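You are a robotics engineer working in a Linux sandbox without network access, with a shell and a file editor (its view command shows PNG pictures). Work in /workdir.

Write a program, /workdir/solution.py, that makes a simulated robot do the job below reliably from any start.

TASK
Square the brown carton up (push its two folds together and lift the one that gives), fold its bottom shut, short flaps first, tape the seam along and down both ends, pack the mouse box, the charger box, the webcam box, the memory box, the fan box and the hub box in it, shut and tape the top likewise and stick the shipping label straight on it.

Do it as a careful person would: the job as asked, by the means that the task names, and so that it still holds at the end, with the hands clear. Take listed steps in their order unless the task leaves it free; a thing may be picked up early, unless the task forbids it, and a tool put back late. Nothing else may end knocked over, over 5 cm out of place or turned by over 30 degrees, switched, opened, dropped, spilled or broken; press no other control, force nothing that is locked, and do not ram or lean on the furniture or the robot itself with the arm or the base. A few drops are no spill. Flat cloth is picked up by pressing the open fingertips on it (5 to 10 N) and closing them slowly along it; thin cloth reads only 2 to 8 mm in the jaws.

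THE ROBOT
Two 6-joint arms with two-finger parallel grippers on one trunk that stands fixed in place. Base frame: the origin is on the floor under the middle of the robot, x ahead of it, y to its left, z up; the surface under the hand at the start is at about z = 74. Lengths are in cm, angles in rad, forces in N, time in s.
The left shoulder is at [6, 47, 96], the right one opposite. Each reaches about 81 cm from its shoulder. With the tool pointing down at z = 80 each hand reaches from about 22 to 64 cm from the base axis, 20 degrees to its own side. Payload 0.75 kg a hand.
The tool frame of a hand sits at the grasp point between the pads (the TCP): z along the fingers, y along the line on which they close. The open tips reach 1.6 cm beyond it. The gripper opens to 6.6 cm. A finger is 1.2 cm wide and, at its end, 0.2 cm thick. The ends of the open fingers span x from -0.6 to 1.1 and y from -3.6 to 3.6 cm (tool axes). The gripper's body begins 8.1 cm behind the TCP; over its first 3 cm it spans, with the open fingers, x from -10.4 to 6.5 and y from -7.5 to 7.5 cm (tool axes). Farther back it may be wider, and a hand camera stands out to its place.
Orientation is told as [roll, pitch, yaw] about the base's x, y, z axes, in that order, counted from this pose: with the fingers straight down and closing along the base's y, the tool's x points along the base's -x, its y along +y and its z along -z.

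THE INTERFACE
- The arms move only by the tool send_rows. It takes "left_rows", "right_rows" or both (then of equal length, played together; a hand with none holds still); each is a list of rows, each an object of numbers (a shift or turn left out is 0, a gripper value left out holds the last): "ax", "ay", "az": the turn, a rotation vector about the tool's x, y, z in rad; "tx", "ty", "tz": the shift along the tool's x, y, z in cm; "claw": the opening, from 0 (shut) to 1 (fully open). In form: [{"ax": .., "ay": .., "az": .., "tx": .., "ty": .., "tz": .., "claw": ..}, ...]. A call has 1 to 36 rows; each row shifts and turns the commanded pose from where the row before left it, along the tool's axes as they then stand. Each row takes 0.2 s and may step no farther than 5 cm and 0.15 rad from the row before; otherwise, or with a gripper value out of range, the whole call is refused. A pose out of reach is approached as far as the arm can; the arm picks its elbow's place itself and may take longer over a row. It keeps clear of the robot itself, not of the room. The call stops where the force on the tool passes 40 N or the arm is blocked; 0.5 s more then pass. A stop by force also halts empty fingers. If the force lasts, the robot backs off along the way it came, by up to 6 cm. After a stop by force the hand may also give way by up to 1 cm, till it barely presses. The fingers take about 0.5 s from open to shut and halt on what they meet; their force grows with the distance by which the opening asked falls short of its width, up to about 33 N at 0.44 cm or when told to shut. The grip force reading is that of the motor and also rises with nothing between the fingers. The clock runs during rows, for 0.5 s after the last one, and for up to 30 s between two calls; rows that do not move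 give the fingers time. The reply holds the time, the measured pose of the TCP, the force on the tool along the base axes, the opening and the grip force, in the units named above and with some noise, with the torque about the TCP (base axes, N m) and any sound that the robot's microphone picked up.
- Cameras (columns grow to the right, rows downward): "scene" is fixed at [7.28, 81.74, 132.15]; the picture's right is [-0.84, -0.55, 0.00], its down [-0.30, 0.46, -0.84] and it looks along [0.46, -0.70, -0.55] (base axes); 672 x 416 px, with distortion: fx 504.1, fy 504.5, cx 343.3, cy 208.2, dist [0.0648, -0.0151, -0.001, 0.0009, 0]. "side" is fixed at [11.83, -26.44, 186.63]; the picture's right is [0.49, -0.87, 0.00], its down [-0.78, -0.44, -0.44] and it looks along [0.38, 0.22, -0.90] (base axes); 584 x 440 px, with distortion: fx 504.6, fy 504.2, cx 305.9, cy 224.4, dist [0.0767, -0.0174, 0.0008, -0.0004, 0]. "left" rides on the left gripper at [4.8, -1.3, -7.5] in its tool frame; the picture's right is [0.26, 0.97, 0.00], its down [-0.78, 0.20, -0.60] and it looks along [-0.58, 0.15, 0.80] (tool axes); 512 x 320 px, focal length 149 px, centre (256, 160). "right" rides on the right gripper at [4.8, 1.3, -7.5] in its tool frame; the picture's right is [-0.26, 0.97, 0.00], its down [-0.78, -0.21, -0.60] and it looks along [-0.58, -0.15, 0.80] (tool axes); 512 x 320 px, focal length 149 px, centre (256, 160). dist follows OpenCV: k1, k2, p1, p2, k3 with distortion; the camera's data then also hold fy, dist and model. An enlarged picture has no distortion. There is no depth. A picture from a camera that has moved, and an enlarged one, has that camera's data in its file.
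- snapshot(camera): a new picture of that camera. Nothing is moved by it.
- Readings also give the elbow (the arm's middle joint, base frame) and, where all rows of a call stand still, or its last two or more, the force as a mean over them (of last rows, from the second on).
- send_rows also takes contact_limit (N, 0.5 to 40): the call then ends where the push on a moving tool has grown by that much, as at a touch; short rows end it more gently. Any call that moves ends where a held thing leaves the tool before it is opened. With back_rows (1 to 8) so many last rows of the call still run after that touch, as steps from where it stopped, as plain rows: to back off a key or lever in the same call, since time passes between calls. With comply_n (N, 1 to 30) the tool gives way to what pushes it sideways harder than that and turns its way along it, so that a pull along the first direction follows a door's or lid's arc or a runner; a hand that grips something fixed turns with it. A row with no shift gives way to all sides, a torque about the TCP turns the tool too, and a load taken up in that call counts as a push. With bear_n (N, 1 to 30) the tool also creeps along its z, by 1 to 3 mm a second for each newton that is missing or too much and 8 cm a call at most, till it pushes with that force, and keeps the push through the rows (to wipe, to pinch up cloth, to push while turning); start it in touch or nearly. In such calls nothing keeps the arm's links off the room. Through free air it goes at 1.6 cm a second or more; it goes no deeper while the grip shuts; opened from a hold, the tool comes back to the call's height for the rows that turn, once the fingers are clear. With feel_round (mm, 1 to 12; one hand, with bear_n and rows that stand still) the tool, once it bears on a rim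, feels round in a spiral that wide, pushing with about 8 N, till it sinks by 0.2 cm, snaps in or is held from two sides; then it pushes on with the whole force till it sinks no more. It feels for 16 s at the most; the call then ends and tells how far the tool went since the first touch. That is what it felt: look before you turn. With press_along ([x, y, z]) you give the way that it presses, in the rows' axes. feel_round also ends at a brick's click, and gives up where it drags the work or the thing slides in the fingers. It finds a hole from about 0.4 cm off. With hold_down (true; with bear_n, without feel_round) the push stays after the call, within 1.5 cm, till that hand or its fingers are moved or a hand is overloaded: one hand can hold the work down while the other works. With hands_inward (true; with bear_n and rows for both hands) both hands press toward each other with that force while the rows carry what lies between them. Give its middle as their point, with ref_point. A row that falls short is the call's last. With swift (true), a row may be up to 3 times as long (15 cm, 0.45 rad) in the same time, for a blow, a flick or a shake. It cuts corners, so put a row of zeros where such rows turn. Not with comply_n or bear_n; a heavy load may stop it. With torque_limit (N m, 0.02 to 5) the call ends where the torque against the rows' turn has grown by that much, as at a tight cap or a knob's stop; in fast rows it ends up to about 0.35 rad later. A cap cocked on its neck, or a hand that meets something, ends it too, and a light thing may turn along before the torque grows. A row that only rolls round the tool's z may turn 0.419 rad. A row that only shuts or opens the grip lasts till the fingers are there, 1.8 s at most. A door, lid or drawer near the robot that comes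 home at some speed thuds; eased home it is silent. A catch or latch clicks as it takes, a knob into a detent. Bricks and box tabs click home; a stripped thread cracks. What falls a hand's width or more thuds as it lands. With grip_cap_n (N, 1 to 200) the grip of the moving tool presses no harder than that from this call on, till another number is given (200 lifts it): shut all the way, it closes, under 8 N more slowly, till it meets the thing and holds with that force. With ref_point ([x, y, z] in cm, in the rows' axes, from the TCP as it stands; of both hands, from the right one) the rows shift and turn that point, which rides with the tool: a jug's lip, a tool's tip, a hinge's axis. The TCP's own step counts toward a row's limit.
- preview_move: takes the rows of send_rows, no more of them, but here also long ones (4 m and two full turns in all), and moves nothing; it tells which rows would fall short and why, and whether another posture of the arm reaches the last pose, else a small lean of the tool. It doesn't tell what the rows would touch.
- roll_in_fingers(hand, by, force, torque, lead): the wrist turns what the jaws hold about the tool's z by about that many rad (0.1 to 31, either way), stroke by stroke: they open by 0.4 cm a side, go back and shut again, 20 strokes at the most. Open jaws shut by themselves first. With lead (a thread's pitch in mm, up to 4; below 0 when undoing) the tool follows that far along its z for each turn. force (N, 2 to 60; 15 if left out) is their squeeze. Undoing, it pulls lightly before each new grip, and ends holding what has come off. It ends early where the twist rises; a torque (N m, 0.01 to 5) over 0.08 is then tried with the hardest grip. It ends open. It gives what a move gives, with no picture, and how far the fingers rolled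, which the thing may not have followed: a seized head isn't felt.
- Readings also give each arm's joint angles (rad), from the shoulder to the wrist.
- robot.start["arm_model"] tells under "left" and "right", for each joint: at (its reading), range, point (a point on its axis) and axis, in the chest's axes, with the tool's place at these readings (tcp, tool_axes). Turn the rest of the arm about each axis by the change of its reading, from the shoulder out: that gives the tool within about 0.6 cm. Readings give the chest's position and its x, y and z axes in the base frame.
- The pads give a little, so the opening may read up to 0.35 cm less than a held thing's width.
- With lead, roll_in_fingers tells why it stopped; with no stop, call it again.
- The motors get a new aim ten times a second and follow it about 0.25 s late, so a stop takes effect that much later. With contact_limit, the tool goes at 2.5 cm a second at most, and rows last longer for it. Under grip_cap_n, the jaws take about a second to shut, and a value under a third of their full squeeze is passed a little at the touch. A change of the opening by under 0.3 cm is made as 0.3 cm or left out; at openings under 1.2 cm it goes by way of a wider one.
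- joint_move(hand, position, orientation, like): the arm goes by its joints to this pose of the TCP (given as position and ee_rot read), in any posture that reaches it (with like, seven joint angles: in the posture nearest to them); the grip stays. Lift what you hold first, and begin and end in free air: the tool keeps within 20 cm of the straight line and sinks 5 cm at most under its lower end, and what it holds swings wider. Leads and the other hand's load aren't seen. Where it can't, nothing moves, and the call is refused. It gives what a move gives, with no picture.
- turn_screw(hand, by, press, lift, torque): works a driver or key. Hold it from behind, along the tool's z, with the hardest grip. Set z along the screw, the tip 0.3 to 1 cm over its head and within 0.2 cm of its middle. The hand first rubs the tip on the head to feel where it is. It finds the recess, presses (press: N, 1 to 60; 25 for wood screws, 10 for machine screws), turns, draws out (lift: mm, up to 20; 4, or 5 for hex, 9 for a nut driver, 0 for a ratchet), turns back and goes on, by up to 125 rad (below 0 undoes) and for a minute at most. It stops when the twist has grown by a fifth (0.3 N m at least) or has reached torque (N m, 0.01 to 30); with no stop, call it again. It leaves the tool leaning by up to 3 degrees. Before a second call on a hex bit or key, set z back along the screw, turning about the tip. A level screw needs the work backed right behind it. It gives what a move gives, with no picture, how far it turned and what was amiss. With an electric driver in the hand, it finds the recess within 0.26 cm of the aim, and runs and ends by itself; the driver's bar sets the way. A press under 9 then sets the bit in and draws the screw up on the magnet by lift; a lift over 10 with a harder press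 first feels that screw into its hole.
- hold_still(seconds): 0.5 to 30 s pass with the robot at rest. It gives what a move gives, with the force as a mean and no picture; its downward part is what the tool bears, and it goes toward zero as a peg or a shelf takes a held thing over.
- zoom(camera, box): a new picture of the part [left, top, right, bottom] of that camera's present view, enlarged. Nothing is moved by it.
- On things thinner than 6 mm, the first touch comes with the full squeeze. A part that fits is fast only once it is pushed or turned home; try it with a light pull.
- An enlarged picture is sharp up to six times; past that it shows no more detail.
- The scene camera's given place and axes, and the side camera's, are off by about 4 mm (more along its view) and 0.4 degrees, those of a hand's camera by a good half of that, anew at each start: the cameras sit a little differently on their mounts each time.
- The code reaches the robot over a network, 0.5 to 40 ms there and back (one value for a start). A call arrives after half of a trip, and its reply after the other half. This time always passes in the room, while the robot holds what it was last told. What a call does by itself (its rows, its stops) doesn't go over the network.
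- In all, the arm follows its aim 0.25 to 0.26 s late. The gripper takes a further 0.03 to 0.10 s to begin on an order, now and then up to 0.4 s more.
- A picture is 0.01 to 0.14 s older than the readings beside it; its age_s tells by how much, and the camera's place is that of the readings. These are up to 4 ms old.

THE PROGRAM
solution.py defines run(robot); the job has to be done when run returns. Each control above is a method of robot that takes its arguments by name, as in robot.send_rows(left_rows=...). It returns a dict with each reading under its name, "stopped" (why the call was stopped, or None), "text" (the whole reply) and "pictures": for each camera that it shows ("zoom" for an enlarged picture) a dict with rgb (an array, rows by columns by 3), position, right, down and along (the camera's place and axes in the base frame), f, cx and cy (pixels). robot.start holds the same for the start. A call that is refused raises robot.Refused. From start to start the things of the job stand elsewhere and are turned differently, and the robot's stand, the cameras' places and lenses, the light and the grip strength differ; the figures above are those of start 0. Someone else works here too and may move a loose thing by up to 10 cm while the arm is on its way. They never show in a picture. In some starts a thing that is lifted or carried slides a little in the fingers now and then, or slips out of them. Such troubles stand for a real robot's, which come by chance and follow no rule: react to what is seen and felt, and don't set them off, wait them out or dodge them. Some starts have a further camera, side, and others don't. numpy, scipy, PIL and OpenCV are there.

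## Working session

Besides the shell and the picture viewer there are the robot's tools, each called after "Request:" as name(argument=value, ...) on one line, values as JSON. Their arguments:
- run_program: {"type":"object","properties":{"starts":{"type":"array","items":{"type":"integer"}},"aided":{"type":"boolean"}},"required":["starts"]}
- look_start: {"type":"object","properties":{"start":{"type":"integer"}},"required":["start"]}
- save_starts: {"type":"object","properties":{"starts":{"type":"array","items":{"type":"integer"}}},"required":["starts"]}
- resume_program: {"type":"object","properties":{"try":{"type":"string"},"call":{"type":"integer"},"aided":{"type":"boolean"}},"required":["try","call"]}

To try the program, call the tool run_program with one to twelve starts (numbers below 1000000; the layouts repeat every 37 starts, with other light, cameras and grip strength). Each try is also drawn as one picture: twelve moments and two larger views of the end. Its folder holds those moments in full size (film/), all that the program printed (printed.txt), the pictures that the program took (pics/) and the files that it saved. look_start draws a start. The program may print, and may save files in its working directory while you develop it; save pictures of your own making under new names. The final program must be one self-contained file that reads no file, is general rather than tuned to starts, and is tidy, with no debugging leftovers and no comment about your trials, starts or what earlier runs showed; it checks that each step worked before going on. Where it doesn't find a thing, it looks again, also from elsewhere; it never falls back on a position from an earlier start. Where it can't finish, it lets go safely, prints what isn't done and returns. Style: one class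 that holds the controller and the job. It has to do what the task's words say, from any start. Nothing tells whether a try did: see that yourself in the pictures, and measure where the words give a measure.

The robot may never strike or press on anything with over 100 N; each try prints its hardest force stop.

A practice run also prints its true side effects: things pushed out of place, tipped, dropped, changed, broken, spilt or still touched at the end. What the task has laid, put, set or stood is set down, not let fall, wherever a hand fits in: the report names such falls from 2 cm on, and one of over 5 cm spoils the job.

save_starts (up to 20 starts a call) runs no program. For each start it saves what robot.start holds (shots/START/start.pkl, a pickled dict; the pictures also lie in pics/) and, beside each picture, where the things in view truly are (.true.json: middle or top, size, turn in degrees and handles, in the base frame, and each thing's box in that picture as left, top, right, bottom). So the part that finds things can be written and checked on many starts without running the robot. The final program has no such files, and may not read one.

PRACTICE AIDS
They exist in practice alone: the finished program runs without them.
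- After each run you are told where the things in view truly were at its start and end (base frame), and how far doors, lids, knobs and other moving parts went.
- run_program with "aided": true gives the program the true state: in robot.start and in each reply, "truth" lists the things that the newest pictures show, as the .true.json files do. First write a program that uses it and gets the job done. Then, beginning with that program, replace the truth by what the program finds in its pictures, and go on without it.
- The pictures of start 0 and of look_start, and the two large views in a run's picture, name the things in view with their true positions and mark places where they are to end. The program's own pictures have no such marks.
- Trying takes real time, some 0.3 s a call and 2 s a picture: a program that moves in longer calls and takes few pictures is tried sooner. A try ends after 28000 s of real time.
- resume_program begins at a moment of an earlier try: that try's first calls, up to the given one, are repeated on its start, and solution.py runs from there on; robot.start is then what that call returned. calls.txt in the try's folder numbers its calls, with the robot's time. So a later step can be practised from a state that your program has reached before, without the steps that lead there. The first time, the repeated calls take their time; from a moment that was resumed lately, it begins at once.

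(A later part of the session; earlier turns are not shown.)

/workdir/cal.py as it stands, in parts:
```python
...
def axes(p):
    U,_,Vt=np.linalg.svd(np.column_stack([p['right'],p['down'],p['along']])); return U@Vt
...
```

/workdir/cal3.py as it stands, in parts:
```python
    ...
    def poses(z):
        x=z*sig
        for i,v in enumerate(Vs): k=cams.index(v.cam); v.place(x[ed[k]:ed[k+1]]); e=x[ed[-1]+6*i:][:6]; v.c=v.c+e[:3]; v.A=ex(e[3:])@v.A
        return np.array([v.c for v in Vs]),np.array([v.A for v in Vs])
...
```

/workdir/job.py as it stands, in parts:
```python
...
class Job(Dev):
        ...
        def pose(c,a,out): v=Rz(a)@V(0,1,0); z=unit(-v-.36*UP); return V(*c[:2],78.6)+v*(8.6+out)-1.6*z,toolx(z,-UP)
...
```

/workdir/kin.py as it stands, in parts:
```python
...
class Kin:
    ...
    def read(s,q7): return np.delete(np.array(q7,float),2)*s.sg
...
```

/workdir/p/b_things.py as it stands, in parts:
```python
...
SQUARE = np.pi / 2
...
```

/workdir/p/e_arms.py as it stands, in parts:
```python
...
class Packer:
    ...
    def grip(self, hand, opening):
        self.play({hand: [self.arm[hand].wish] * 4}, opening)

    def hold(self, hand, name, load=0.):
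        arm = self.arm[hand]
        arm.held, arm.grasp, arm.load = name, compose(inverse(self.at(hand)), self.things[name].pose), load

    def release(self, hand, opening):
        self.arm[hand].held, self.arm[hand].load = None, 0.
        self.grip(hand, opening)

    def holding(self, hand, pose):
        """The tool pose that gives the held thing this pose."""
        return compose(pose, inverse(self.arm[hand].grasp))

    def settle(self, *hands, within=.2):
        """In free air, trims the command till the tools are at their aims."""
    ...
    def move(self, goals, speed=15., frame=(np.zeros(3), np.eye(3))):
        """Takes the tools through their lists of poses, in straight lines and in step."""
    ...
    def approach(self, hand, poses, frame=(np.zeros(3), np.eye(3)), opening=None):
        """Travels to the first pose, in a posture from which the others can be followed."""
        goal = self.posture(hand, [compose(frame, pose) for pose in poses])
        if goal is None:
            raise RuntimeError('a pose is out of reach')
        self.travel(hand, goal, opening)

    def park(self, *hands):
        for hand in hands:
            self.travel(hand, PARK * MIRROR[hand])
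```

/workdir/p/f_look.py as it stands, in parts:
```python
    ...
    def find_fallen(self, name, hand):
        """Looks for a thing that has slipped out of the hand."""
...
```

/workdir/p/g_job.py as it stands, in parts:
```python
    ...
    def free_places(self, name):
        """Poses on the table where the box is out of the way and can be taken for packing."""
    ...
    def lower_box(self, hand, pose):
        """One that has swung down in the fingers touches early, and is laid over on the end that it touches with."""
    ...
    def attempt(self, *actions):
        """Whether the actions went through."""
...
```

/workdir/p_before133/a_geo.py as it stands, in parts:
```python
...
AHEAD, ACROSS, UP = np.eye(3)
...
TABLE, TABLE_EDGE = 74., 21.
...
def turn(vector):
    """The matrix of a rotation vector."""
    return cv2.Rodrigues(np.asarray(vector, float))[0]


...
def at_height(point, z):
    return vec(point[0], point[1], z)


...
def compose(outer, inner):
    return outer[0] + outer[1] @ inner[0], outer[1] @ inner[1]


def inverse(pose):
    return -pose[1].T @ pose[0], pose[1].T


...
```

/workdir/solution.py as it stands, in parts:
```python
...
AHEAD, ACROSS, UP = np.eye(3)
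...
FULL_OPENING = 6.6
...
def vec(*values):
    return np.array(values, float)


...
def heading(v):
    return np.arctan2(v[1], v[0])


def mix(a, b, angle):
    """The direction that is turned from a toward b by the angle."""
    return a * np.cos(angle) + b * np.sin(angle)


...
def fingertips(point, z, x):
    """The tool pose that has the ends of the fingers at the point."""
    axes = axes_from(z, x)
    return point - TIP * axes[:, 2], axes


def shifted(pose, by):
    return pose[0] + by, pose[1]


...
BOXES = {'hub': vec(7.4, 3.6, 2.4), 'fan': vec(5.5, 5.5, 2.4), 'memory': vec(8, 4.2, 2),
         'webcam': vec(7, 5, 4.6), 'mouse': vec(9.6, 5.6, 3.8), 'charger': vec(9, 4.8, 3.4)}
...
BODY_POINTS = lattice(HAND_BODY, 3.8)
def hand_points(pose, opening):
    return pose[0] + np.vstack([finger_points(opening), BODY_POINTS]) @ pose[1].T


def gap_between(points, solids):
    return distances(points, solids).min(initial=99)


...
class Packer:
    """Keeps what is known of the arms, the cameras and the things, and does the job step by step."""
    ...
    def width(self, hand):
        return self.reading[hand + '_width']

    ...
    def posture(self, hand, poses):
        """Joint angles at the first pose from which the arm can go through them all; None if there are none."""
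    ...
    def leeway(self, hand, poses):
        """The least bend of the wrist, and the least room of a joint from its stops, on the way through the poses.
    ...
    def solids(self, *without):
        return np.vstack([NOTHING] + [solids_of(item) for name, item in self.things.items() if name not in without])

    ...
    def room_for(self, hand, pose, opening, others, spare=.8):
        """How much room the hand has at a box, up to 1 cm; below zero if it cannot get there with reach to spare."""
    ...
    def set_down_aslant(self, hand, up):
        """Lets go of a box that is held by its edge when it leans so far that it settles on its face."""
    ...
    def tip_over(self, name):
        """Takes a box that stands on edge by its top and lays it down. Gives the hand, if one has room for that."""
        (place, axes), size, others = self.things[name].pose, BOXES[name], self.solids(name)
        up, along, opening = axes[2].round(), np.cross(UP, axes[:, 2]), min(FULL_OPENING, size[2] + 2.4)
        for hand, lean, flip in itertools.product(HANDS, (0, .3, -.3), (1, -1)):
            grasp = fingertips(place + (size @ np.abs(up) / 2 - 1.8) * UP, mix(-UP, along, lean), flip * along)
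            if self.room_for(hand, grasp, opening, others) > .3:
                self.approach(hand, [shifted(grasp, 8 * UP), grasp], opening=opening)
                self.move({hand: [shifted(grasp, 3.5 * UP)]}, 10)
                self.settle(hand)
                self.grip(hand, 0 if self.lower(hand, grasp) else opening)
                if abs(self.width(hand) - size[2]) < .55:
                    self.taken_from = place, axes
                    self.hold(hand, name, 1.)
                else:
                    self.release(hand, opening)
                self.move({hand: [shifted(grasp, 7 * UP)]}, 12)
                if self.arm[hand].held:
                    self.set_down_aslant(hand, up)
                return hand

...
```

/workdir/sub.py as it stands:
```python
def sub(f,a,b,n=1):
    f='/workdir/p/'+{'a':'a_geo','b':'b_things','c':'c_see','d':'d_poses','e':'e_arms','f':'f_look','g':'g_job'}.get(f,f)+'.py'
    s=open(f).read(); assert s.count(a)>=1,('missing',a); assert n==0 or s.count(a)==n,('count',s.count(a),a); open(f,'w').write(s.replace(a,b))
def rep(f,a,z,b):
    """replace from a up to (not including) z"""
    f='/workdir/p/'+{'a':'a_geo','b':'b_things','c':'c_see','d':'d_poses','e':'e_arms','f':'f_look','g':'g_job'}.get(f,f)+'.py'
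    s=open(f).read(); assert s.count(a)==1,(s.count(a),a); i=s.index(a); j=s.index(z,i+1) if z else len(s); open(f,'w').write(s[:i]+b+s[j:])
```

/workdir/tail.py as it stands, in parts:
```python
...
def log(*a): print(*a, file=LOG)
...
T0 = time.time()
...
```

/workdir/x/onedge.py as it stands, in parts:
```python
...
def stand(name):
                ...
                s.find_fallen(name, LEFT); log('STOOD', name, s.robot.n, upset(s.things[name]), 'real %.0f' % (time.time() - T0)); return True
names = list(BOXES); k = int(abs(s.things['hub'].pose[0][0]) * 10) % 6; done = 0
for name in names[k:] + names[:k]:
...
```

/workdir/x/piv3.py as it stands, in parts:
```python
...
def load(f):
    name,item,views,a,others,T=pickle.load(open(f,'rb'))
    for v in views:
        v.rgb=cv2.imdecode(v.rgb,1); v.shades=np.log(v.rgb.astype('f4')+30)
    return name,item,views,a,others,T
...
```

```bash
cd /workdir && for d in runs/145_*; do echo == $d; grep -E "STOOD|RESULT|CANNOT|STANDERR|ERROR|heard|STOPPED|ABORT" $d/log.txt | cut -c1-200; done; echo; awk '/STOOD webcam/{f=1} f' runs/145_start478/log.txt | cut -c1-190 | head -40; echo;  awk '/STOOD webcam/{f=1} f' runs/145_start508/log.txt | cut -c1-190 | head -30
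```

```text
== runs/145_start478
STOOD hub 85 True real 190
RESULT hub True 119 took 64 real 236
CANNOT fan
STOOD memory 143 True real 267
RESULT memory True 174 took 52 real 306
STOOD webcam 203 True real 340
ERROR rec 226 RuntimeError('the webcam cannot be laid flat') ['recover:2336', 'lay_flat:1592']
RESULT webcam False 226 took 37 real 364
== runs/145_start479
STOOD fan 84 True real 205
RESULT fan True 120 took 58 real 246
STOOD memory 148 True real 284
RESULT memory True 181 took 53 real 326
STOOD webcam 205 True real 354
RESULT webcam True 237 took 53 real 389
== runs/145_start480
STOOD charger 84 True real 200
RESULT charger True 114 took 50 real 239
STOOD hub 141 True real 268
RESULT hub True 173 took 46 real 303
STOOD fan 201 True real 333
RESULT fan True 233 took 59 real 373
== runs/145_start481
STOOD fan 90 True real 193
RESULT fan True 122 took 49 real 232
STOOD memory 147 True real 264
RESULT memory True 180 took 48 real 299
CANNOT webcam
  STOPPED 192 stopped in row 3 (left hand): the held thing left the tool; the commanded pose is now the measured one
STANDERR mouse RuntimeError('the arm stopped short (stopped in row 3 (left hand): the held thing left the tool; the commanded pose is now the measured one)')
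STOOD charger 234 True real 367
RESULT charger True 266 took 54 real 403
== runs/145_start482
STOOD fan 90 True real 186
RESULT fan True 122 took 51 real 225
STOOD memory 146 True real 255
RESULT memory True 178 took 62 real 299
STOOD webcam 205 True real 329
RESULT webcam True 238 took 54 real 366
== runs/145_start508
STOOD webcam 84 True real 181
  STOPPED 103 stopped in row 1 (left hand): the held thing left the tool; the commanded pose is now the measured one
ERROR rec 103 RuntimeError('the arm stopped short (stopped in row 1 (left hand): the held thing left the tool; the commanded pose is now the measured one)') ['recover:2336', 'lay_flat:1589', 'tip_over
RESULT webcam False 103 took 39 real 206
STOOD mouse 128 True real 239
RESULT mouse True 185 took 100 real 322
STOOD charger 209 True real 354
RESULT charger True 239 took 52 real 390

STOOD webcam 203 True real 340
RECOVER 203
   213 spot carton lying [42.88 13.11 74.  ] yaw -90.0 [88.  0.  0.  0.  0.] q0.76 c0.75 moved 0.0 |   | recover:2332 recover:2469 <module>:24
   226 MISS webcam webcam [63.45 47.9  76.3 ] yaw -132.4 q0.79 c0.14 moved 22.3 |  | <genexpr>:1260 spot_fallen:1261 find_fallen:1295
   226 MISS webcam webcam [37.29 60.97 77.2 ] yaw -58.5 q0.59 c0.42 moved 8.5 |  | <genexpr>:1260 spot_fallen:1261 find_fallen:1295
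   226 MISS webcam webcam [38.   57.65 79.5 ] yaw -83.4 q0.50 c0.34 moved 5.5 |  | <genexpr>:1260 spot_fallen:1261 find_fallen:1295
   226 MISS webcam webcam [37.91 57.67 80.8 ] yaw -147.0 q0.40 c0.37 moved 5.6 |  | <genexpr>:1260 spot_fallen:1261 find_fallen:1295
   226 spot webcam webcam [38.31 59.66 77.48] yaw -99.8 q1.00 c0.76 moved 6.9 |  | <genexpr>:1260 spot_fallen:1261 find_fallen:1295
   226 spot webcam webcam [38.31 59.66 77.47] yaw 81.4 q0.99 c0.76 moved 6.9 |  | <genexpr>:1260 spot_fallen:1261 find_fallen:1295
   226 MISS webcam webcam [36.93 60.2  76.66] yaw -61.6 q0.61 c0.26 moved 8.1 |  | <genexpr>:1260 spot_fallen:1261 find_fallen:1295
   226 MISS webcam webcam [38.26 59.75 77.66] yaw -57.3 q0.64 c0.62 moved 6.9 |  | <genexpr>:1260 spot_fallen:1261 find_fallen:1295
   226 MISS webcam webcam [37.66 60.64 76.26] yaw -40.0 q0.64 c0.31 moved 8.1 |  | <genexpr>:1260 spot_fallen:1261 find_fallen:1295
   226 MISS webcam webcam [37.97 59.88 77.88] yaw -60.0 q0.68 c0.61 moved 7.2 |  | <genexpr>:1260 spot_fallen:1261 find_fallen:1295
ERROR rec 226 RuntimeError('the webcam cannot be laid flat') ['recover:2336', 'lay_flat:1592']
RESULT webcam False 226 took 37 real 364
END call 226 t 391 real 364

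STOOD webcam 84 True real 181
RECOVER 84
   94 spot carton lying [48.21 15.53 74.  ] yaw -77.4 [88.  0.  0.  0.  0.] q0.73 c0.73 moved 0.0 | err [ 0.01  0.23 -0.2 ] 0.6  | recover:2332 recover:2469 <module>:24
  STOPPED 103 stopped in row 1 (left hand): the held thing left the tool; the commanded pose is now the measured one
ERROR rec 103 RuntimeError('the arm stopped short (stopped in row 1 (left hand): the held thing left the tool; the commanded pose is now the measured one)') ['recover:2336', 'lay_flat:1589',
RESULT webcam False 103 took 39 real 206
   108 spot mouse mouse [43.04 37.53 75.9 ] yaw -2.3 q0.99 c0.45 moved 0.1 | err [-0.06  0.23  0.  ] 0.7 tilt 0 | hover:1307 close_in:1315 take_box:1486
   112 spot mouse mouse [43.06 37.5  75.9 ] yaw -2.7 q0.98 c0.48 moved 0.0 | err [-0.04  0.2   0.  ] 0.3 tilt 0 | close_in:1318 take_box:1486 stand:14
   128 MISS mouse mouse [50.82 46.95 75.9 ] yaw 149.4 q0.55 c0.14 moved 11.2 | err [-8.68 -6.75 -2.9 ] -30.6 tilt 90 | <genexpr>:1260 spot_fallen:1261 find_fallen:1295
   128 MISS mouse mouse [59.41 50.93 76.8 ] yaw 89.6 q0.42 c0.36 moved 3.1 | err [-0.09 -2.77 -2.  ] -0.4 tilt 90 | <genexpr>:1260 spot_fallen:1261 find_fallen:1295
   128 MISS mouse mouse [60.87 53.04 79.1 ] yaw 132.5 q0.45 c0.36 moved 1.7 | err [ 1.37 -0.66  0.3 ] 42.5 tilt 90 | <genexpr>:1260 spot_fallen:1261 find_fallen:1295
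   128 MISS mouse mouse [59.41 51.01 80.4 ] yaw 90.4 q0.46 c0.39 moved 3.0 | err [-0.09 -2.69  1.6 ] 0.4 tilt 90 | <genexpr>:1260 spot_fallen:1261 find_fallen:1295
   128 MISS mouse mouse [50.78 46.42 76.43] yaw -31.2 q0.75 c0.15 moved 11.6 | err [-8.72 -7.28 -2.37] -31.2 tilt 90 | <genexpr>:1260 spot_fallen:1261 find_fallen:1295
   128 spot mouse mouse [59.42 53.88 78.78] yaw 0.9 q0.97 c0.80 moved 0.1 | err [-0.08  0.18 -0.02] 0.9 tilt 90 | <genexpr>:1260 spot_fallen:1261 find_fallen:1295
   128 MISS mouse mouse [62.13 51.09 75.96] yaw -39.3 q0.47 c0.27 moved 4.1 | err [ 2.63 -2.61 -2.84] -39.3 tilt 90 | <genexpr>:1260 spot_fallen:1261 find_fallen:1295
   128 MISS mouse mouse [57.59 51.33 78.22] yaw 54.8 q0.49 c0.16 moved 3.3 | err [-1.91 -2.37 -0.58] -35.2 tilt 90 | <genexpr>:1260 spot_fallen:1261 find_fallen:1295
   128 MISS mouse mouse [59.69 53.59 77.17] yaw -51.2 q0.46 c0.26 moved 0.5 | err [ 0.19 -0.11 -1.63] 38.8 tilt 90 | <genexpr>:1260 spot_fallen:1261 find_fallen:1295
   128 MISS mouse mouse [59.41 51.2  78.04] yaw -90.0 q0.50 c0.38 moved 2.8 | err [-0.09 -2.5  -0.76] -0.0 tilt 90 | <genexpr>:1260 spot_fallen:1261 find_fallen:1295
STOOD mouse 128 True real 239
RECOVER 128
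   139 spot carton lying [48.21 15.53 74.  ] yaw -77.4 [88.  0.  0.  0.  0.] q0.73 c0.74 moved 0.0 | err [ 0.01  0.23 -0.2 ] 0.6  | recover:2332 recover:2469 <module>:24
   161 spot mouse mouse [49.23 57.01 75.9 ] yaw -27.1 q0.99 c0.67 moved 0.2 | err [-0.07  0.21  0.  ] -0.1 tilt 0 | <genexpr>:1260 spot_fallen:1261 find_fallen:1295
   161 spot mouse mouse [49.3  56.66 76.8 ] yaw -27.6 q0.65 c0.46 moved 0.5 | err [ 0.   -0.14  0.9 ] -0.6 tilt 0 | <genexpr>:1260 spot_fallen:1261 find_fallen:1295
   161 MISS mouse mouse [57.77 38.93 79.1 ] yaw -61.1 q0.63 c0.08 moved 20.1 | err [  8.47 -17.87   3.2 ] -34.1 tilt 0 | <genexpr>:1260 spot_fallen:1261 find_fallen:1295
   161 MISS mouse mouse [46.19 57.06 80.4 ] yaw -104.4 q0.62 c0.20 moved 2.8 | err [-3.11  0.26  4.5 ] 12.6 tilt 0 | <genexpr>:1260 spot_fallen:1261 find_fallen:1295
   161 MISS mouse mouse [49.22 57.58 76.26] yaw -23.4 q0.78 c0.52 moved 0.8 | err [-0.08  0.78  0.36] 3.6 tilt 0 | <genexpr>:1260 spot_fallen:1261 find_fallen:1295
   161 MISS mouse mouse [46.64 58.29 78.61] yaw 159.6 q0.68 c0.36 moved 2.7 | err [-2.66  1.49  2.71] 6.6 tilt 0 | <genexpr>:1260 spot_fallen:1261 find_fallen:1295
   161 MISS mouse mouse [49.22 56.86 76.4 ] yaw -23.1 q0.82 c0.55 moved 0.7 | err [-0.08  0.06  0.5 ] 3.9 tilt 0 | <genexpr>:1260 spot_fallen:1261 find_fallen:1295
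   161 MISS mouse mouse [49.62 57.05 77.54] yaw -30.5 q0.76 c0.50 moved 0.8 | err [0.32 0.25 1.64] -3.5 tilt 0 | <genexpr>:1260 spot_fallen:1261 find_fallen:1295
   161 MISS mouse mouse [49.07 56.81 76.7 ] yaw -29.6 q0.69 c0.68 moved 0.4 | err [-0.23  0.01  0.8 ] -2.6 tilt 0 | <genexpr>:1260 spot_fallen:1261 find_fallen:1295
```

```bash
cd /workdir && grep -n "RETRIES =" p/*.py; grep -B14 "STOOD webcam" runs/145_start478/log.txt | grep " spot " | cut -c1-150; cat > /tmp/t.py <<'EOF'
import pickle,sys,os
os.chdir('/tmp')
src=open('/workdir/solution.py').read().split('# ======================= DEV TAIL')[0]
exec(src)
s=Packer.__new__(Packer); d,n=pickle.load(open('/workdir/runs/145_start478/e226.pkl','rb')); vars(s).update(d)
np.set_printoptions(precision=2,suppress=True)
for k,t in s.things.items(): print(k,t.pose[0])
name='webcam'
(place, axes), size, others = s.things[name].pose, BOXES[name], s.solids(name)
print(axes)
up, along, opening = axes[2].round(), np.cross(UP, axes[:, 2]), min(FULL_OPENING, size[2] + 2.4)
for pl in place, vec(32.6,55.5,77.5):
  for lean, flip in itertools.product((0, .3, -.3), (1, -1)):
    grasp = fingertips(pl + (size @ np.abs(up) / 2 - 1.8) * UP, mix(-UP, along, lean), flip * along)
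    print(lean,flip,s.room_for(LEFT, grasp, opening, others), s.leeway(LEFT,[shifted(grasp,8*UP),grasp]))
EOF
python3 /tmp/t.py; awk '$1>=213 && $1<=226 {print $1,$2,$3,$4}' runs/145_start478/joints.txt
```

```text
p/e_arms.py:6:RETRIES = 5
   178 spot webcam webcam [57.07 34.61 76.3 ] yaw -4.6 q1.00 c0.81 moved 0.0 |  | hover:1307 close_in:1315 take_box:1486
   182 spot webcam webcam [57.08 34.61 76.3 ] yaw -4.5 q1.00 c0.72 moved 0.0 |  | close_in:1318 take_box:1486 stand:14
   203 spot webcam webcam [43.09 54.37 76.3 ] yaw -151.4 q0.65 c0.48 moved 1.6 |  | <genexpr>:1260 spot_fallen:1261 find_fallen:1295
   203 spot webcam webcam [41.98 53.88 77.45] yaw -122.8 q1.00 c0.88 moved 1.1 |  | <genexpr>:1260 spot_fallen:1261 find_fallen:1295
   203 spot webcam webcam [42.06 54.11 77.59] yaw 5.4 q0.84 c0.89 moved 0.6 |  | <genexpr>:1260 spot_fallen:1261 find_fallen:1295
carton [42.88 13.11 74.  ]
gun [ 44.7  -22.29  76.9 ]
feeder [ 53.25 -37.38  81.5 ]
mouse [45.61 31.73 75.9 ]
webcam [38.31 59.66 77.48]
memory [47.45 60.57 75.  ]
fan [66.13 32.52 75.2 ]
charger [64.08 48.6  75.7 ]
hub [56.73 53.94 75.2 ]
[[-0.   -0.51 -0.86]
 [-0.02  0.86 -0.51]
 [ 1.    0.01 -0.01]]
0 1 1 (np.float64(0.739320395475488), np.float64(0.9184253090139373))
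0 -1 1 (np.float64(0.739320395475488), np.float64(0.9184253090139373))
0.3 1 1 (np.float64(0.7617825781162031), np.float64(0.9024120537442117))
0.3 -1 1 (np.float64(0.7617825781162031), np.float64(0.9024120537442117))
-0.3 1 1 (np.float64(0.87105765992679), np.float64(0.8590375505667928))
-0.3 -1 1 (np.float64(0.87105765992679), np.float64(0.8590375505667928))
0 1 1 (np.float64(0.6375063390929083), np.float64(0.7504538080141199))
0 -1 1 (np.float64(0.6375063390929083), np.float64(0.7504538080141199))
0.3 1 1 (np.float64(0.6579742019989567), np.float64(0.7205599765528237))
0.3 -1 1 (np.float64(0.6579742019989567), np.float64(0.7205599765528237))
-0.3 1 1 (np.float64(0.7955819959002395), np.float64(0.7530857951992038))
-0.3 -1 1 (np.float64(0.7955819959002395), np.float64(0.8208893928570484))
214 left travel 0.0
215 left move 0.0
216 left settle 0.0
217 left move 0.0
218 left move 0.0
219 left move 0.0
220 left grip 0.0
221 left grip 0.0
222 left move 0.0
224 left travel 0.0
```

```bash
cd /workdir && python3 - <<'EOF'
src=open('x/onedge.py').read()
head=src[:src.index('names = list(BOXES)')]
open('x/onedge2.py','w').write(head+'''
def on_long_edge(name):
    (place, axes), size, others = s.things[name].pose, BOXES[name], s.solids(name)
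    along, opening = np.cross(UP, axes[:, 2]), size[2] + 2.4
    for lean, flip in itertools.product((.85, -.85, 1., -1.), (1, -1)):
        grasp = fingertips(place + (size[0] / 2 - 2.6) * UP, mix(-UP, along, lean), flip * along)
        if s.room_for(LEFT, grasp, opening, others) < .3: continue
        local = compose(inverse((place, axes)), grasp); up = -np.sign(local[1][1, 2]) * ACROSS
        for k, p in zip(range(60), s.free_places(name)):
            st = at_height(p[0], TABLE + size[1] / 2), p[1] @ turn(np.cross(up, UP) * SQUARE)
            if s.room_for(LEFT, compose(st, local), opening, others) > .1:
                s.approach(LEFT, [shifted(grasp, -6 * grasp[1][:, 2]), grasp], opening=opening); s.settle(LEFT); s.move({LEFT: [grasp]}, 5); s.grip(LEFT, 0)
                s.hold(LEFT, name, 1.); s.taken_from = place, axes; s.move({LEFT: [shifted(grasp, 6 * UP)]}, 10); pose = s.holding(LEFT, st)
                s.approach(LEFT, [shifted(pose, 8 * UP), pose]); s.lower_box(LEFT, pose); s.release(LEFT, opening)
                s.move({LEFT: [shifted(pose, 7 * UP)]}, 8); s.things[name].pose = st; s.park(LEFT)
                s.find_fallen(name, LEFT); log('EDGE', name, s.robot.n, s.things[name].pose[0], 'real %.0f' % (time.time() - T0)); return True
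for name in 'hub', 'memory':
    try:
        if not stand(name): log('CANNOT', name); continue
        if not on_long_edge(name): log('CANNOT2', name)
    except Exception as e: log('STANDERR', name, repr(e)); s.attempt(s.recover); continue
    t = s.robot.t
    ok = s.attempt(s.recover) or s.attempt(s.recover); log('RESULT', name, ok, s.robot.n, 'took %.0f' % (s.robot.t - t), 'real %.0f' % (time.time() - T0))
''')
EOF
./build v=0 pre=onedge2 from=1 to=1
```

```text
(no output)
```

Request:
run_program(starts=[483,484,485,486])

```text
start 483: the program ran to its end; ended at 515 s after 241 calls; force stops 0; side effects: none; picture: runs/146_start483/film.png
truly, at the start (base frame, cm): brown carton middle [42.0, 12.6, 74.2], turned -89.0 degrees; mouse box middle [36.5, 30.5, 75.9], turned -1.0 degrees; brown carton inside top [37.5, 12.5, 82.3], turned -89.0 degrees; charger box middle [41.9, 40.3, 75.7], turned -80.0 degrees; webcam box middle [49.4, 29.5, 76.3], turned -32.0 degrees; memory box middle [69.6, 39.2, 75.0], turned 28.0 degrees; fan box middle [56.1, 42.7, 75.2], turned -35.0 degrees; hub box middle [61.8, 15.4, 75.2], turned 8.0 degrees; shipping label middle [57.3, -41.5, 81.5], turned -74.0 degrees; brown carton back bottom flap middle [33.1, -3.5, 75.1], turned to 0.0 degrees (shut 90.0, open 0.0); brown carton left bottom flap middle [33.2, 15.5, 74.8], turned to 0.0 degrees (shut 90.0, open 0.0); brown carton left wall middle [41.9, 15.6, 74.8], turned to 2.0 degrees (shut 90.0, open 0.0); brown carton back wall middle [42.2, -3.4, 75.1], turned to 178.0 degrees (shut 90.0, open 0.0); brown carton front bottom flap middle [32.9, 12.4, 74.2], turned to 0.0 degrees (shut 90.0, open 0.0); brown carton left top flap middle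 [50.7, 15.7, 74.8], turned to 0.0 degrees (shut 90.0, open 0.0); brown carton front top flap middle [51.1, 12.7, 74.2], turned to 0.0 degrees (shut 90.0, open 0.0)
truly, at the end (base frame, cm): 
truly, parts that move: brown carton back bottom flap turns from 90 (shut) to 0 (open) degrees: 0 at the start, 0 to 0 on the way, 0 at the end; brown carton left bottom flap turns from 90 (shut) to 0 (open) degrees: 0 at the start, 0 to 0 on the way, 0 at the end; brown carton left wall turns from 90 (shut) to 0 (open) degrees: 2 at the start, 2 to 2 on the way, 2 at the end; brown carton back wall turns from 90 (shut) to 0 (open) degrees: 178 at the start, 178 to 178 on the way, 178 at the end; brown carton front bottom flap turns from 90 (shut) to 0 (open) degrees: 0 at the start, 0 to 0 on the way, 0 at the end; brown carton left top flap turns from 90 (shut) to 0 (open) degrees: 0 at the start, 0 to 0 on the way, 0 at the end; brown carton front top flap turns from 90 (shut) to 0 (open) degrees: 0 at the start, 0 to 0 on the way, 0 at the end; brown carton back top flap turns from 90 (shut) to 0 (open) degrees: 0 at the start, 0 to 0 on the way, 0 at the end
Trouble: there is no room to lay the hub box down
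Trouble: the hub does not lie flat
Trouble: there is no room to lay the hub box down
Trouble: the hub does not lie flat

start 484: the program ran to its end; ended at 265 s after 154 calls; force stops 0; side effects: none; picture: runs/146_start484/film.png
truly, at the start (base frame, cm): brown carton middle [42.5, 5.9, 74.2], turned -77.0 degrees; mouse box middle [42.3, 24.4, 75.9], turned 79.0 degrees; brown carton inside top [38.2, 4.9, 82.3], turned -77.0 degrees; charger box middle [55.9, 46.9, 75.7], turned 85.0 degrees; webcam box middle [59.0, 33.5, 76.3], turned 60.0 degrees; memory box middle [46.5, 37.8, 75.0], turned -180.0 degrees; fan box middle [57.6, 20.2, 75.2], turned -49.0 degrees; hub box middle [35.9, 35.6, 75.2], turned -171.0 degrees; shipping label middle [61.4, -43.8, 81.5], turned -104.0 degrees; brown carton back bottom flap middle [37.2, -11.8, 75.1], turned to 0.0 degrees (shut 90.0, open 0.0); brown carton front bottom flap middle [33.6, 3.8, 74.2], turned to 0.0 degrees (shut 90.0, open 0.0); brown carton left bottom flap middle [33.3, 6.9, 74.8], turned to 0.0 degrees (shut 90.0, open 0.0); brown carton back wall middle [46.1, -9.7, 75.1], turned to 178.0 degrees (shut 90.0, open 0.0); brown carton left wall middle [41.9, 8.8, 74.8], turned to 2.0 degrees (shut 90.0, open 0.0); brown carton back top flap middle [55.0, -7.7, 75.1], turned to 0.0 degrees (shut 90.0, open 0.0); brown carton front top flap middle [51.4, 7.9, 74.2], turned to 0.0 degrees (shut 90.0, open 0.0)
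truly, at the end (base frame, cm): brown carton middle [42.5, 5.9, 74.2], turned -77.0 degrees; mouse box middle [42.4, 24.4, 75.9], turned 80.0 degrees; brown carton inside top [38.2, 4.9, 82.3], turned -77.0 degrees; charger box middle [55.9, 46.9, 75.7], turned 85.0 degrees; webcam box middle [59.0, 33.5, 76.3], turned 60.0 degrees; memory box middle [46.3, 35.7, 75.0], turned 179.0 degrees; fan box middle [57.6, 20.2, 75.2], turned -49.0 degrees; hub box middle [49.2, 53.8, 75.2], turned 147.0 degrees; shipping label middle [61.4, -43.8, 81.5], turned -104.0 degrees
truly, parts that move: brown carton back bottom flap turns from 90 (shut) to 0 (open) degrees: 0 at the start, 0 to 0 on the way, 0 at the end; brown carton front bottom flap turns from 90 (shut) to 0 (open) degrees: 0 at the start, 0 to 0 on the way, 0 at the end; brown carton left bottom flap turns from 90 (shut) to 0 (open) degrees: 0 at the start, 0 to 0 on the way, 0 at the end; brown carton back wall turns from 90 (shut) to 0 (open) degrees: 178 at the start, 178 to 178 on the way, 178 at the end; brown carton left wall turns from 90 (shut) to 0 (open) degrees: 2 at the start, 2 to 2 on the way, 2 at the end; brown carton back top flap turns from 90 (shut) to 0 (open) degrees: 0 at the start, 0 to 0 on the way, 0 at the end; brown carton front top flap turns from 90 (shut) to 0 (open) degrees: 0 at the start, 0 to 0 on the way, 0 at the end; brown carton left top flap turns from 90 (shut) to 0 (open) degrees: 0 at the start, 0 to 0 on the way, 0 at the end

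start 485: the program ran to its end; ended at 393 s after 212 calls; force stops 0; side effects: none; picture: runs/146_start485/film.png
truly, at the start (base frame, cm): brown carton middle [44.5, 1.3, 74.2], turned -91.0 degrees; mouse box middle [33.2, 18.3, 75.9], turned -71.0 degrees; brown carton inside top [40.0, 1.3, 82.3], turned -91.0 degrees; charger box middle [42.4, 34.0, 75.7], turned -69.0 degrees; webcam box middle [63.4, 16.1, 76.3], turned -46.0 degrees; memory box middle [45.3, 21.4, 75.0], turned 156.0 degrees; fan box middle [65.4, -11.1, 75.2], turned 79.0 degrees; hub box middle [55.2, 27.7, 75.2], turned -3.0 degrees; shipping label middle [64.2, -56.7, 81.5], turned -97.0 degrees; brown carton left bottom flap middle [35.8, 4.4, 74.8], turned to 0.0 degrees (shut 90.0, open 0.0); brown carton back bottom flap middle [35.2, -14.6, 75.1], turned to 0.0 degrees (shut 90.0, open 0.0); brown carton front bottom flap middle [35.3, 1.4, 74.2], turned to 0.0 degrees (shut 90.0, open 0.0); brown carton left wall middle [44.5, 4.3, 74.8], turned to 2.0 degrees (shut 90.0, open 0.0); brown carton back wall middle [44.3, -14.7, 75.1], turned to 178.0 degrees (shut 90.0, open 0.0); brown carton left top flap middle [53.3, 4.2, 74.8], turned to 0.0 degrees (shut 90.0, open 0.0); brown carton front top flap middle [53.6, 1.2, 74.2], turned to 0.0 degrees (shut 90.0, open 0.0)
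truly, at the end (base frame, cm): brown carton middle [44.5, 1.3, 74.2], turned -91.0 degrees; mouse box middle [33.2, 18.3, 75.9], turned -71.0 degrees; brown carton inside top [40.0, 1.3, 82.3], turned -91.0 degrees; charger box middle [42.4, 34.0, 75.7], turned -69.0 degrees; webcam box middle [63.4, 16.1, 76.3], turned -46.0 degrees; memory box middle [59.2, 43.2, 75.0], turned 28.0 degrees; fan box middle [65.4, -11.1, 75.2], turned 79.0 degrees; hub box middle [48.9, 45.1, 75.2], turned -59.0 degrees; shipping label middle [64.2, -56.7, 81.5], turned -97.0 degrees; red tape gun middle [42.6, -42.5, 76.9], turned -3.0 degrees
truly, parts that move: brown carton left bottom flap turns from 90 (shut) to 0 (open) degrees: 0 at the start, 0 to 0 on the way, 0 at the end; brown carton back bottom flap turns from 90 (shut) to 0 (open) degrees: 0 at the start, 0 to 0 on the way, 0 at the end; brown carton front bottom flap turns from 90 (shut) to 0 (open) degrees: 0 at the start, 0 to 0 on the way, 0 at the end; brown carton left wall turns from 90 (shut) to 0 (open) degrees: 2 at the start, 2 to 2 on the way, 2 at the end; brown carton back wall turns from 90 (shut) to 0 (open) degrees: 178 at the start, 178 to 178 on the way, 178 at the end; brown carton left top flap turns from 90 (shut) to 0 (open) degrees: 0 at the start, 0 to 0 on the way, 0 at the end; brown carton front top flap turns from 90 (shut) to 0 (open) degrees: 0 at the start, 0 to 0 on the way, 0 at the end; brown carton back top flap turns from 90 (shut) to 0 (open) degrees: 0 at the start, 0 to 0 on the way, 0 at the end

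start 486: the program ran to its end; ended at 389 s after 216 calls; force stops 0; side effects: none; picture: runs/146_start486/film.png
truly, at the start (base frame, cm): brown carton middle [41.7, -3.6, 74.2], turned -82.0 degrees; mouse box middle [34.0, 18.5, 75.9], turned 46.0 degrees; brown carton inside top [37.3, -4.2, 82.3], turned -82.0 degrees; charger box middle [35.3, 33.2, 75.7], turned -143.0 degrees; webcam box middle [60.9, 9.8, 76.3], turned 8.0 degrees; memory box middle [54.3, 34.9, 75.0], turned -154.0 degrees; fan box middle [51.9, 13.5, 75.2], turned -48.0 degrees; hub box middle [69.4, 30.0, 75.2], turned 24.0 degrees; shipping label middle [48.9, -55.9, 81.5], turned -86.0 degrees; brown carton front bottom flap middle [32.7, -4.9, 74.2], turned to 0.0 degrees (shut 90.0, open 0.0); brown carton left bottom flap middle [32.6, -1.8, 74.8], turned to 0.0 degrees (shut 90.0, open 0.0); brown carton left wall middle [41.3, -0.6, 74.8], turned to 2.0 degrees (shut 90.0, open 0.0); brown carton back bottom flap middle [34.9, -20.7, 75.1], turned to 0.0 degrees (shut 90.0, open 0.0); brown carton back wall middle [43.9, -19.4, 75.1], turned to 178.0 degrees (shut 90.0, open 0.0); brown carton right bottom flap middle [35.7, -23.6, 74.5], turned to -0.0 degrees (shut 90.0, open 0.0); brown carton right wall middle [44.4, -22.4, 74.5], turned to 2.0 degrees (shut 90.0, open 0.0)
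truly, at the end (base frame, cm): brown carton middle [41.7, -3.6, 74.2], turned -82.0 degrees; mouse box middle [34.0, 18.5, 75.9], turned 46.0 degrees; brown carton inside top [37.3, -4.2, 82.3], turned -82.0 degrees; charger box middle [35.3, 33.2, 75.7], turned -143.0 degrees; webcam box middle [60.9, 9.8, 76.3], turned 8.0 degrees; memory box middle [33.1, 48.9, 75.0], turned -58.0 degrees; fan box middle [51.9, 13.5, 75.2], turned -48.0 degrees; hub box middle [47.8, 49.6, 75.2], turned 121.0 degrees; shipping label middle [48.9, -55.9, 81.5], turned -86.0 degrees; label feeder middle [51.4, -55.8, 77.7], turned -86.0 degrees; red tape gun middle [49.7, -39.9, 76.9], turned 4.0 degrees
truly, parts that move: brown carton front bottom flap turns from 90 (shut) to 0 (open) degrees: 0 at the start, 0 to 0 on the way, 0 at the end; brown carton left bottom flap turns from 90 (shut) to 0 (open) degrees: 0 at the start, 0 to 0 on the way, 0 at the end; brown carton left wall turns from 90 (shut) to 0 (open) degrees: 2 at the start, 2 to 2 on the way, 2 at the end; brown carton back bottom flap turns from 90 (shut) to 0 (open) degrees: 0 at the start, 0 to 0 on the way, 0 at the end; brown carton back wall turns from 90 (shut) to 0 (open) degrees: 178 at the start, 178 to 178 on the way, 178 at the end; brown carton right bottom flap turns from 90 (shut) to 0 (open) degrees: -0 at the start, -0 to -0 on the way, -0 at the end; brown carton right wall turns from 90 (shut) to 0 (open) degrees: 2 at the start, 2 to 2 on the way, 2 at the end; brown carton left top flap turns from 90 (shut) to 0 (open) degrees: 0 at the start, 0 to 0 on the way, 0 at the end
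```

```bash
cd /workdir; for d in runs/146_*; do echo == $d; grep -E "STOOD|EDGE|RESULT|CANNOT|STANDERR|ERROR|heard|STOPPED|ABORT" $d/log.txt | cut -c1-200; done; ls runs/146_start483/e*.pkl; f=$(ls runs/146_start483/e*.pkl | head -1); cat > /tmp/t.py <<EOF
import pickle,sys,os,time
os.chdir('/tmp')
src=open('/workdir/solution.py').read().split('# ======================= DEV TAIL')[0]
exec(src)
s=Packer.__new__(Packer); d,n=pickle.load(open('/workdir/$f','rb')); vars(s).update(d)
np.set_printoptions(precision=2,suppress=True)
for k,t in s.things.items(): print(k,t.pose[0])
name='hub'; hand=LEFT
print(s.things[name].pose, inverse(s.arm[hand].grasp), s.wood_end)
up=s.things[name].pose[1][2].round()
size, opening, others = BOXES[name], s.width(hand) + 1, s.solids(name)
foot, tilt = -size * (up + UP) / 2, turn(.62 * np.cross(up, UP))
t0=time.time()
for k,place in zip(range(60),s.free_places(name)):
    pose = s.holding(hand, compose(place, (foot - tilt @ foot + .1 * UP, tilt)))
    pts=hand_points(pose,opening)
    print(place[0], round(np.degrees(heading(pose[1][:,2]))), round(s.room_for(hand,pose,opening,others),2), np.round(s.leeway(hand,[shifted(pose,8*UP),pose]),2), round(pts[-len(BODY_POINTS):,2].min()-TABLE,2), round(gap_between(pts,others),1))
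print(time.time()-t0)
EOF
python3 /tmp/t.py
```

```text
== runs/146_start483
STOOD hub 87 True real 152
EDGE hub 106 [55.53 54.27 75.82] real 174
ERROR rec 126 RuntimeError('there is no room to lay the hub box down') ['recover:2336', 'lay_flat:1589', 'tip_over:1564', 'set_down_aslant:1544']
ERROR rec 141 RuntimeError('the hub does not lie flat') ['recover:2324', 'free_hand:2292', 'set_box_down:1518', 'find:1281']
RESULT hub False 141 took 106 real 425
STOOD memory 165 True real 448
EDGE memory 183 [49.39 62.93 76.02] real 469
ERROR rec 227 RuntimeError('there is no room to lay the hub box down') ['recover:2336', 'lay_flat:1589', 'tip_over:1564', 'set_down_aslant:1544']
ERROR rec 241 RuntimeError('the hub does not lie flat') ['recover:2324', 'free_hand:2292', 'set_box_down:1518', 'find:1281']
RESULT memory False 241 took 146 real 712
== runs/146_start484
STOOD hub 94 True real 162
STANDERR hub RuntimeError('a pose is out of reach')
  STOPPED 138 stopped in row 3 (left hand): the held thing left the tool; the commanded pose is now the measured one
STANDERR memory RuntimeError('the arm stopped short (stopped in row 3 (left hand): the held thing left the tool; the commanded pose is now the measured one)')
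== runs/146_start485
STOOD hub 84 True real 154
EDGE hub 102 [49.08 45.02 75.77] real 177
RESULT hub True 136 took 63 real 223
STOOD memory 161 True real 253
EDGE memory 178 [59.74 43.73 76.08] real 279
RESULT memory True 212 took 55 real 314
== runs/146_start486
STOOD hub 87 True real 149
EDGE hub 104 [47.7  49.41 75.81] real 172
RESULT hub True 136 took 61 real 219
STOOD memory 162 True real 254
EDGE memory 184 [32.83 49.08 76.09] real 283
RESULT memory True 215 took 52 real 319
runs/146_start483/e126.pkl
runs/146_start483/e141.pkl
runs/146_start483/e227.pkl
runs/146_start483/e241.pkl
carton [42.2  13.19 74.  ]
gun [ 45.59 -20.09  76.9 ]
feeder [ 57.7  -40.77  81.5 ]
mouse [36.51 31.05 75.9 ]
webcam [49.46 30.16 76.3 ]
memory [69.6  39.96 75.  ]
fan [56.07 43.38 75.2 ]
charger [41.85 40.94 75.7 ]
hub [55.48 54.44 82.8 ]
(array([55.48, 54.44, 82.8 ]), array([[ 0.49, -0.03, -0.87],
       [-0.87, -0.02, -0.49],
       [-0.  ,  1.  , -0.04]])) (array([-0.05,  0.98, -0.04]), array([[ 1.  ,  0.  ,  0.  ],
       [ 0.  ,  0.05, -1.  ],
       [-0.  ,  1.  ,  0.05]])) 71.0
[56.5 54.  75.2] -30 -0.13 [0.73 0.47] 0.37 5.7
[56.5 54.  75.2] 150 -1 [-9 -9] 0.37 1.8
[55.  54.  75.2] -30 -0.13 [0.74 0.49] 0.37 5.3
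[55.  54.  75.2] 150 -1 [-9 -9] 0.37 1.7
[55.  54.  75.2] 30 -0.13 [0.56 0.53] 0.37 0.3
[55.  54.  75.2] -150 -1 [-9 -9] 0.37 5.6
[44.5 51.  75.2] 30 -0.13 [0.73 0.6 ] 0.37 0.2
[44.5 51.  75.2] -150 -0.13 [1.93 0.12] 0.37 3.1
[46.  51.  75.2] -30 -0.13 [0.8 0.6] 0.37 5.4
[46.  51.  75.2] 150 -0.37 [1.91 0.11] 0.37 -0.4
[52.  51.  75.2] -30 -0.13 [0.73 0.54] 0.37 2.6
[52.  51.  75.2] 150 -1 [-9 -9] 0.37 -0.2
[46.  51.  75.2] 30 -0.13 [0.71 0.62] 0.37 -0.1
[46.  51.  75.2] -150 -1 [1.99 0.07] 0.37 2.5
[55.  52.5 75.2] 60 -0.13 [0.93 0.43] 0.37 0.1
[55.  52.5 75.2] -120 -1 [-9 -9] 0.37 3.2
[58.  52.5 75.2] 30 -0.13 [0.55 0.49] 0.37 1.0
[58.  52.5 75.2] -150 -1 [-9 -9] 0.37 3.7
[59.5 52.5 75.2] 0 -0.13 [0.39 0.5 ] 0.37 3.1
[59.5 52.5 75.2] -180 -1 [-9 -9] 0.37 3.8
[41.5 51.  75.2] 60 -0.39 [0.97 0.59] 0.37 -0.4
[41.5 51.  75.2] -120 -0.13 [1.61 0.31] 0.37 5.2
[47.5 49.5 75.2] -90 -0.13 [1.36 0.35] 0.37 3.0
[47.5 49.5 75.2] 90 -0.9 [1.28 0.39] 0.37 -0.9
[56.5 54.  75.2] 30 -0.13 [0.54 0.52] 0.37 1.1
[56.5 54.  75.2] -150 -1 [-9 -9] 0.37 5.2
[58.  51.  75.2] 60 -0.3 [0.95 0.37] 0.37 -0.3
[58.  51.  75.2] -120 -1 [-9 -9] 0.37 2.3
[46.  51.  75.2] -60 -0.13 [1.05 0.51] 0.37 4.4
[46.  51.  75.2] 120 -0.39 [1.59 0.27] 0.37 -0.4
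[46.  51.  75.2] 0 -0.13 [0.67 0.57] 0.37 2.7
[46.  51.  75.2] -180 -1 [-9 -9] 0.37 1.6
[59.5 52.5 75.2] -60 -0.13 [1.1  0.27] 0.37 5.1
[59.5 52.5 75.2] 120 -1 [-9 -9] 0.37 0.3
[49.  49.5 75.2] 60 -1.08 [0.97 0.51] 0.37 -1.1
[49.  49.5 75.2] -120 -0.13 [1.77 0.13] 0.37 3.7
[59.5 52.5 75.2] -30 -0.13 [0.69 0.43] 0.37 4.3
[59.5 52.5 75.2] 150 -1 [-9 -9] 0.37 0.3
[32.5 51.  75.2] -60 -0.66 [1.03 0.61] 0.37 7.0
[32.5 51.  75.2] 120 -1.14 [1.32 0.51] 0.37 -1.1
[34.  51.  75.2] -60 -0.18 [1.04 0.61] 0.37 6.3
[34.  51.  75.2] 120 -1.14 [1.34 0.49] 0.37 -1.1
[35.5 51.  75.2] -60 -0.13 [1.04 0.6 ] 0.37 6.0
[35.5 51.  75.2] 120 -1.14 [1.37 0.47] 0.37 -1.1
[37.  51.  75.2] -60 -0.13 [1.04 0.59] 0.37 5.7
[37.  51.  75.2] 120 -1.05 [1.4  0.45] 0.37 -1.1
[38.5 51.  75.2] -60 -0.13 [1.05 0.58] 0.37 5.4
[38.5 51.  75.2] 120 -0.8 [1.43 0.42] 0.37 -0.8
[40.  51.  75.2] -60 -0.13 [1.05 0.57] 0.37 5.2
[40.  51.  75.2] 120 -0.38 [1.46 0.39] 0.37 -0.4
[41.5 51.  75.2] -60 -0.13 [1.05 0.56] 0.37 4.9
[41.5 51.  75.2] 120 -0.37 [1.49 0.37] 0.37 -0.4
[43.  51.  75.2] -60 -0.13 [1.05 0.54] 0.37 4.7
[43.  51.  75.2] 120 -0.37 [1.52 0.34] 0.37 -0.4
[44.5 51.  75.2] -60 -0.13 [1.05 0.53] 0.37 4.4
[44.5 51.  75.2] 120 -0.13 [1.56 0.3 ] 0.37 -0.1
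[32.5 51.  75.2] 60 -0.13 [0.99 0.47] 0.37 2.7
[32.5 51.  75.2] -120 -0.13 [1.43 0.47] 0.37 8.0
[34.  51.  75.2] 60 -0.13 [0.99 0.52] 0.37 2.7
[34.  51.  75.2] -120 -0.13 [1.46 0.45] 0.37 7.1
1.961442232131958
```

```bash
cd /workdir && cat > /tmp/ed.py <<'EOF'
from sub import *
sub('g','''        foot, tilt = -size * (up + UP) / 2, turn(.62 * np.cross(up, UP))
''','''        balance = np.arctan2(size @ np.abs(up), size[2])
        foot, tilt = -size * (up + UP) / 2, turn(min(.75, balance - .25) * np.cross(up, UP))
''')
sub('g','''        up, along, opening = axes[2].round(), np.cross(UP, axes[:, 2]), min(FULL_OPENING, size[2] + 2.4)
''','''        up, along, opening = axes[2].round(), np.cross(UP, axes[:, 2]), min(FULL_OPENING, size[2] + 2.4)
        upright = place, turn(np.cross(axes @ up, UP)) @ axes
''')
sub('g','''                    self.taken_from = place, axes
''','''                    self.things[name].pose = self.taken_from = upright
''')
EOF
PYTHONPATH=. python3 /tmp/ed.py && ./build v=0; awk 'length>120' p/*.py
python3 - <<'EOF'
import pickle,sys,os,time
os.chdir('/tmp')
src=open('/workdir/solution.py').read().split('# ======================= DEV TAIL')[0]
exec(src)
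import glob
class Stop(Exception): pass
class T(Packer):
    def approach(s,hand,poses,*a,**k):
        if s.posture(hand,poses) is None: raise RuntimeError('out of reach')
        s.goal=poses[1]; raise Stop
for f in sorted(glob.glob('/workdir/runs/143_start4*/s[18].pkl'))[:16]:
    s=T.__new__(T); d,n=pickle.load(open(f,'rb')); vars(s).update(d); out=[]
    for name,up in ('hub',ACROSS),('webcam',ACROSS),('mouse',-ACROSS),('memory',ACROSS):
      for lean,flip in (0,1),(0,-1),(.3,1):
        size=BOXES[name]; axes=turn(np.cross(up,UP)*SQUARE); place=vec(45,50,TABLE+size@np.abs(up)/2); along=np.cross(UP,axes[:,2])
        grasp=fingertips(place + (size @ np.abs(up) / 2 - 1.8) * UP, mix(-UP, along, lean), flip * along)
        s.arm[LEFT].held=name; s.arm[LEFT].grasp=compose(inverse(grasp),(place,axes)); s.reading={**s.reading,'left_width':size[2]-.2}
        t=time.time()
        try: s.set_down_aslant(LEFT,up)
        except Stop: out.append('%.0f'%(time.time()-t))
        except RuntimeError as e: out.append('NO(%s %.0f)'%(str(e)[:8],time.time()-t))
      out.append('|')
    print(f[14:],*out,flush=True)
EOF
```

```text
143_start434/s1.pkl 0 0 1 | 1 1 1 | 1 1 1 | 1 1 1 |
143_start434/s8.pkl 0 0 0 | 1 1 1 | 1 1 1 | 1 1 1 |
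143_start457/s1.pkl 0 0 0 | 0 0 1 | 1 1 1 | 0 0 0 |
143_start457/s8.pkl 1 1 1 | 1 1 1 | 1 1 1 | 0 0 0 |
143_start468/s1.pkl 0 0 0 | 1 1 0 | 1 1 1 | 0 0 0 |
143_start468/s8.pkl 0 0 0 | 1 1 1 | 1 1 1 | 1 1 1 |
143_start469/s1.pkl 0 0 0 | 1 1 1 | 1 1 1 | 0 0 0 |
143_start469/s8.pkl 1 1 1 | 1 1 1 | 1 1 1 | 0 0 1 |
143_start470/s1.pkl 0 0 0 | 1 1 1 | 1 1 1 | 0 0 0 |
143_start470/s8.pkl 0 0 0 | 1 1 1 | 1 1 1 | 1 1 1 |
143_start471/s1.pkl 0 0 0 | 1 1 1 | 1 1 1 | 0 0 0 |
143_start471/s8.pkl 1 1 1 | 1 1 1 | 1 1 1 | 1 0 0 |
143_start472/s1.pkl 0 0 0 | 1 0 0 | 1 1 1 | 0 0 0 |
143_start472/s8.pkl 0 0 0 | 1 1 1 | 1 1 1 | 0 1 1 |
143_start473/s1.pkl 0 0 0 | 1 1 1 | 1 1 1 | 0 0 0 |
143_start473/s8.pkl 0 0 0 | 1 1 1 | 1 1 1 | 1 1 1 |
```

```bash
cd /workdir && awk '{printf "%s:%s:%s ", $1,$2,substr($4,1,1)}' runs/144_start500/calls.txt | cut -c1-10; grep -v "send_rows$\|zoom$" runs/144_start500/calls.txt | cut -c1-100 | tail -12; cat runs/144_start500/printed.txt
```

```text
1:0.8:j 2:
56 97.0 s hold_still
59 100.4 s joint_move
161 267.3 s hold_still
169 279.4 s joint_move
179 305.6 s hold_still
185 316.3 s joint_move
224 381.1 s joint_move
226 385.7 s joint_move
242 428.2 s hold_still
265 481.9 s hold_still
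430 743.8 s hold_still
700 1025.2 s hold_still
Trouble: the arm stopped short (stopped in row 10 (left hand): the force on the tool passed its limit at 42 N (the readings are from after the stop); the commanded pose is now the measured one)
```

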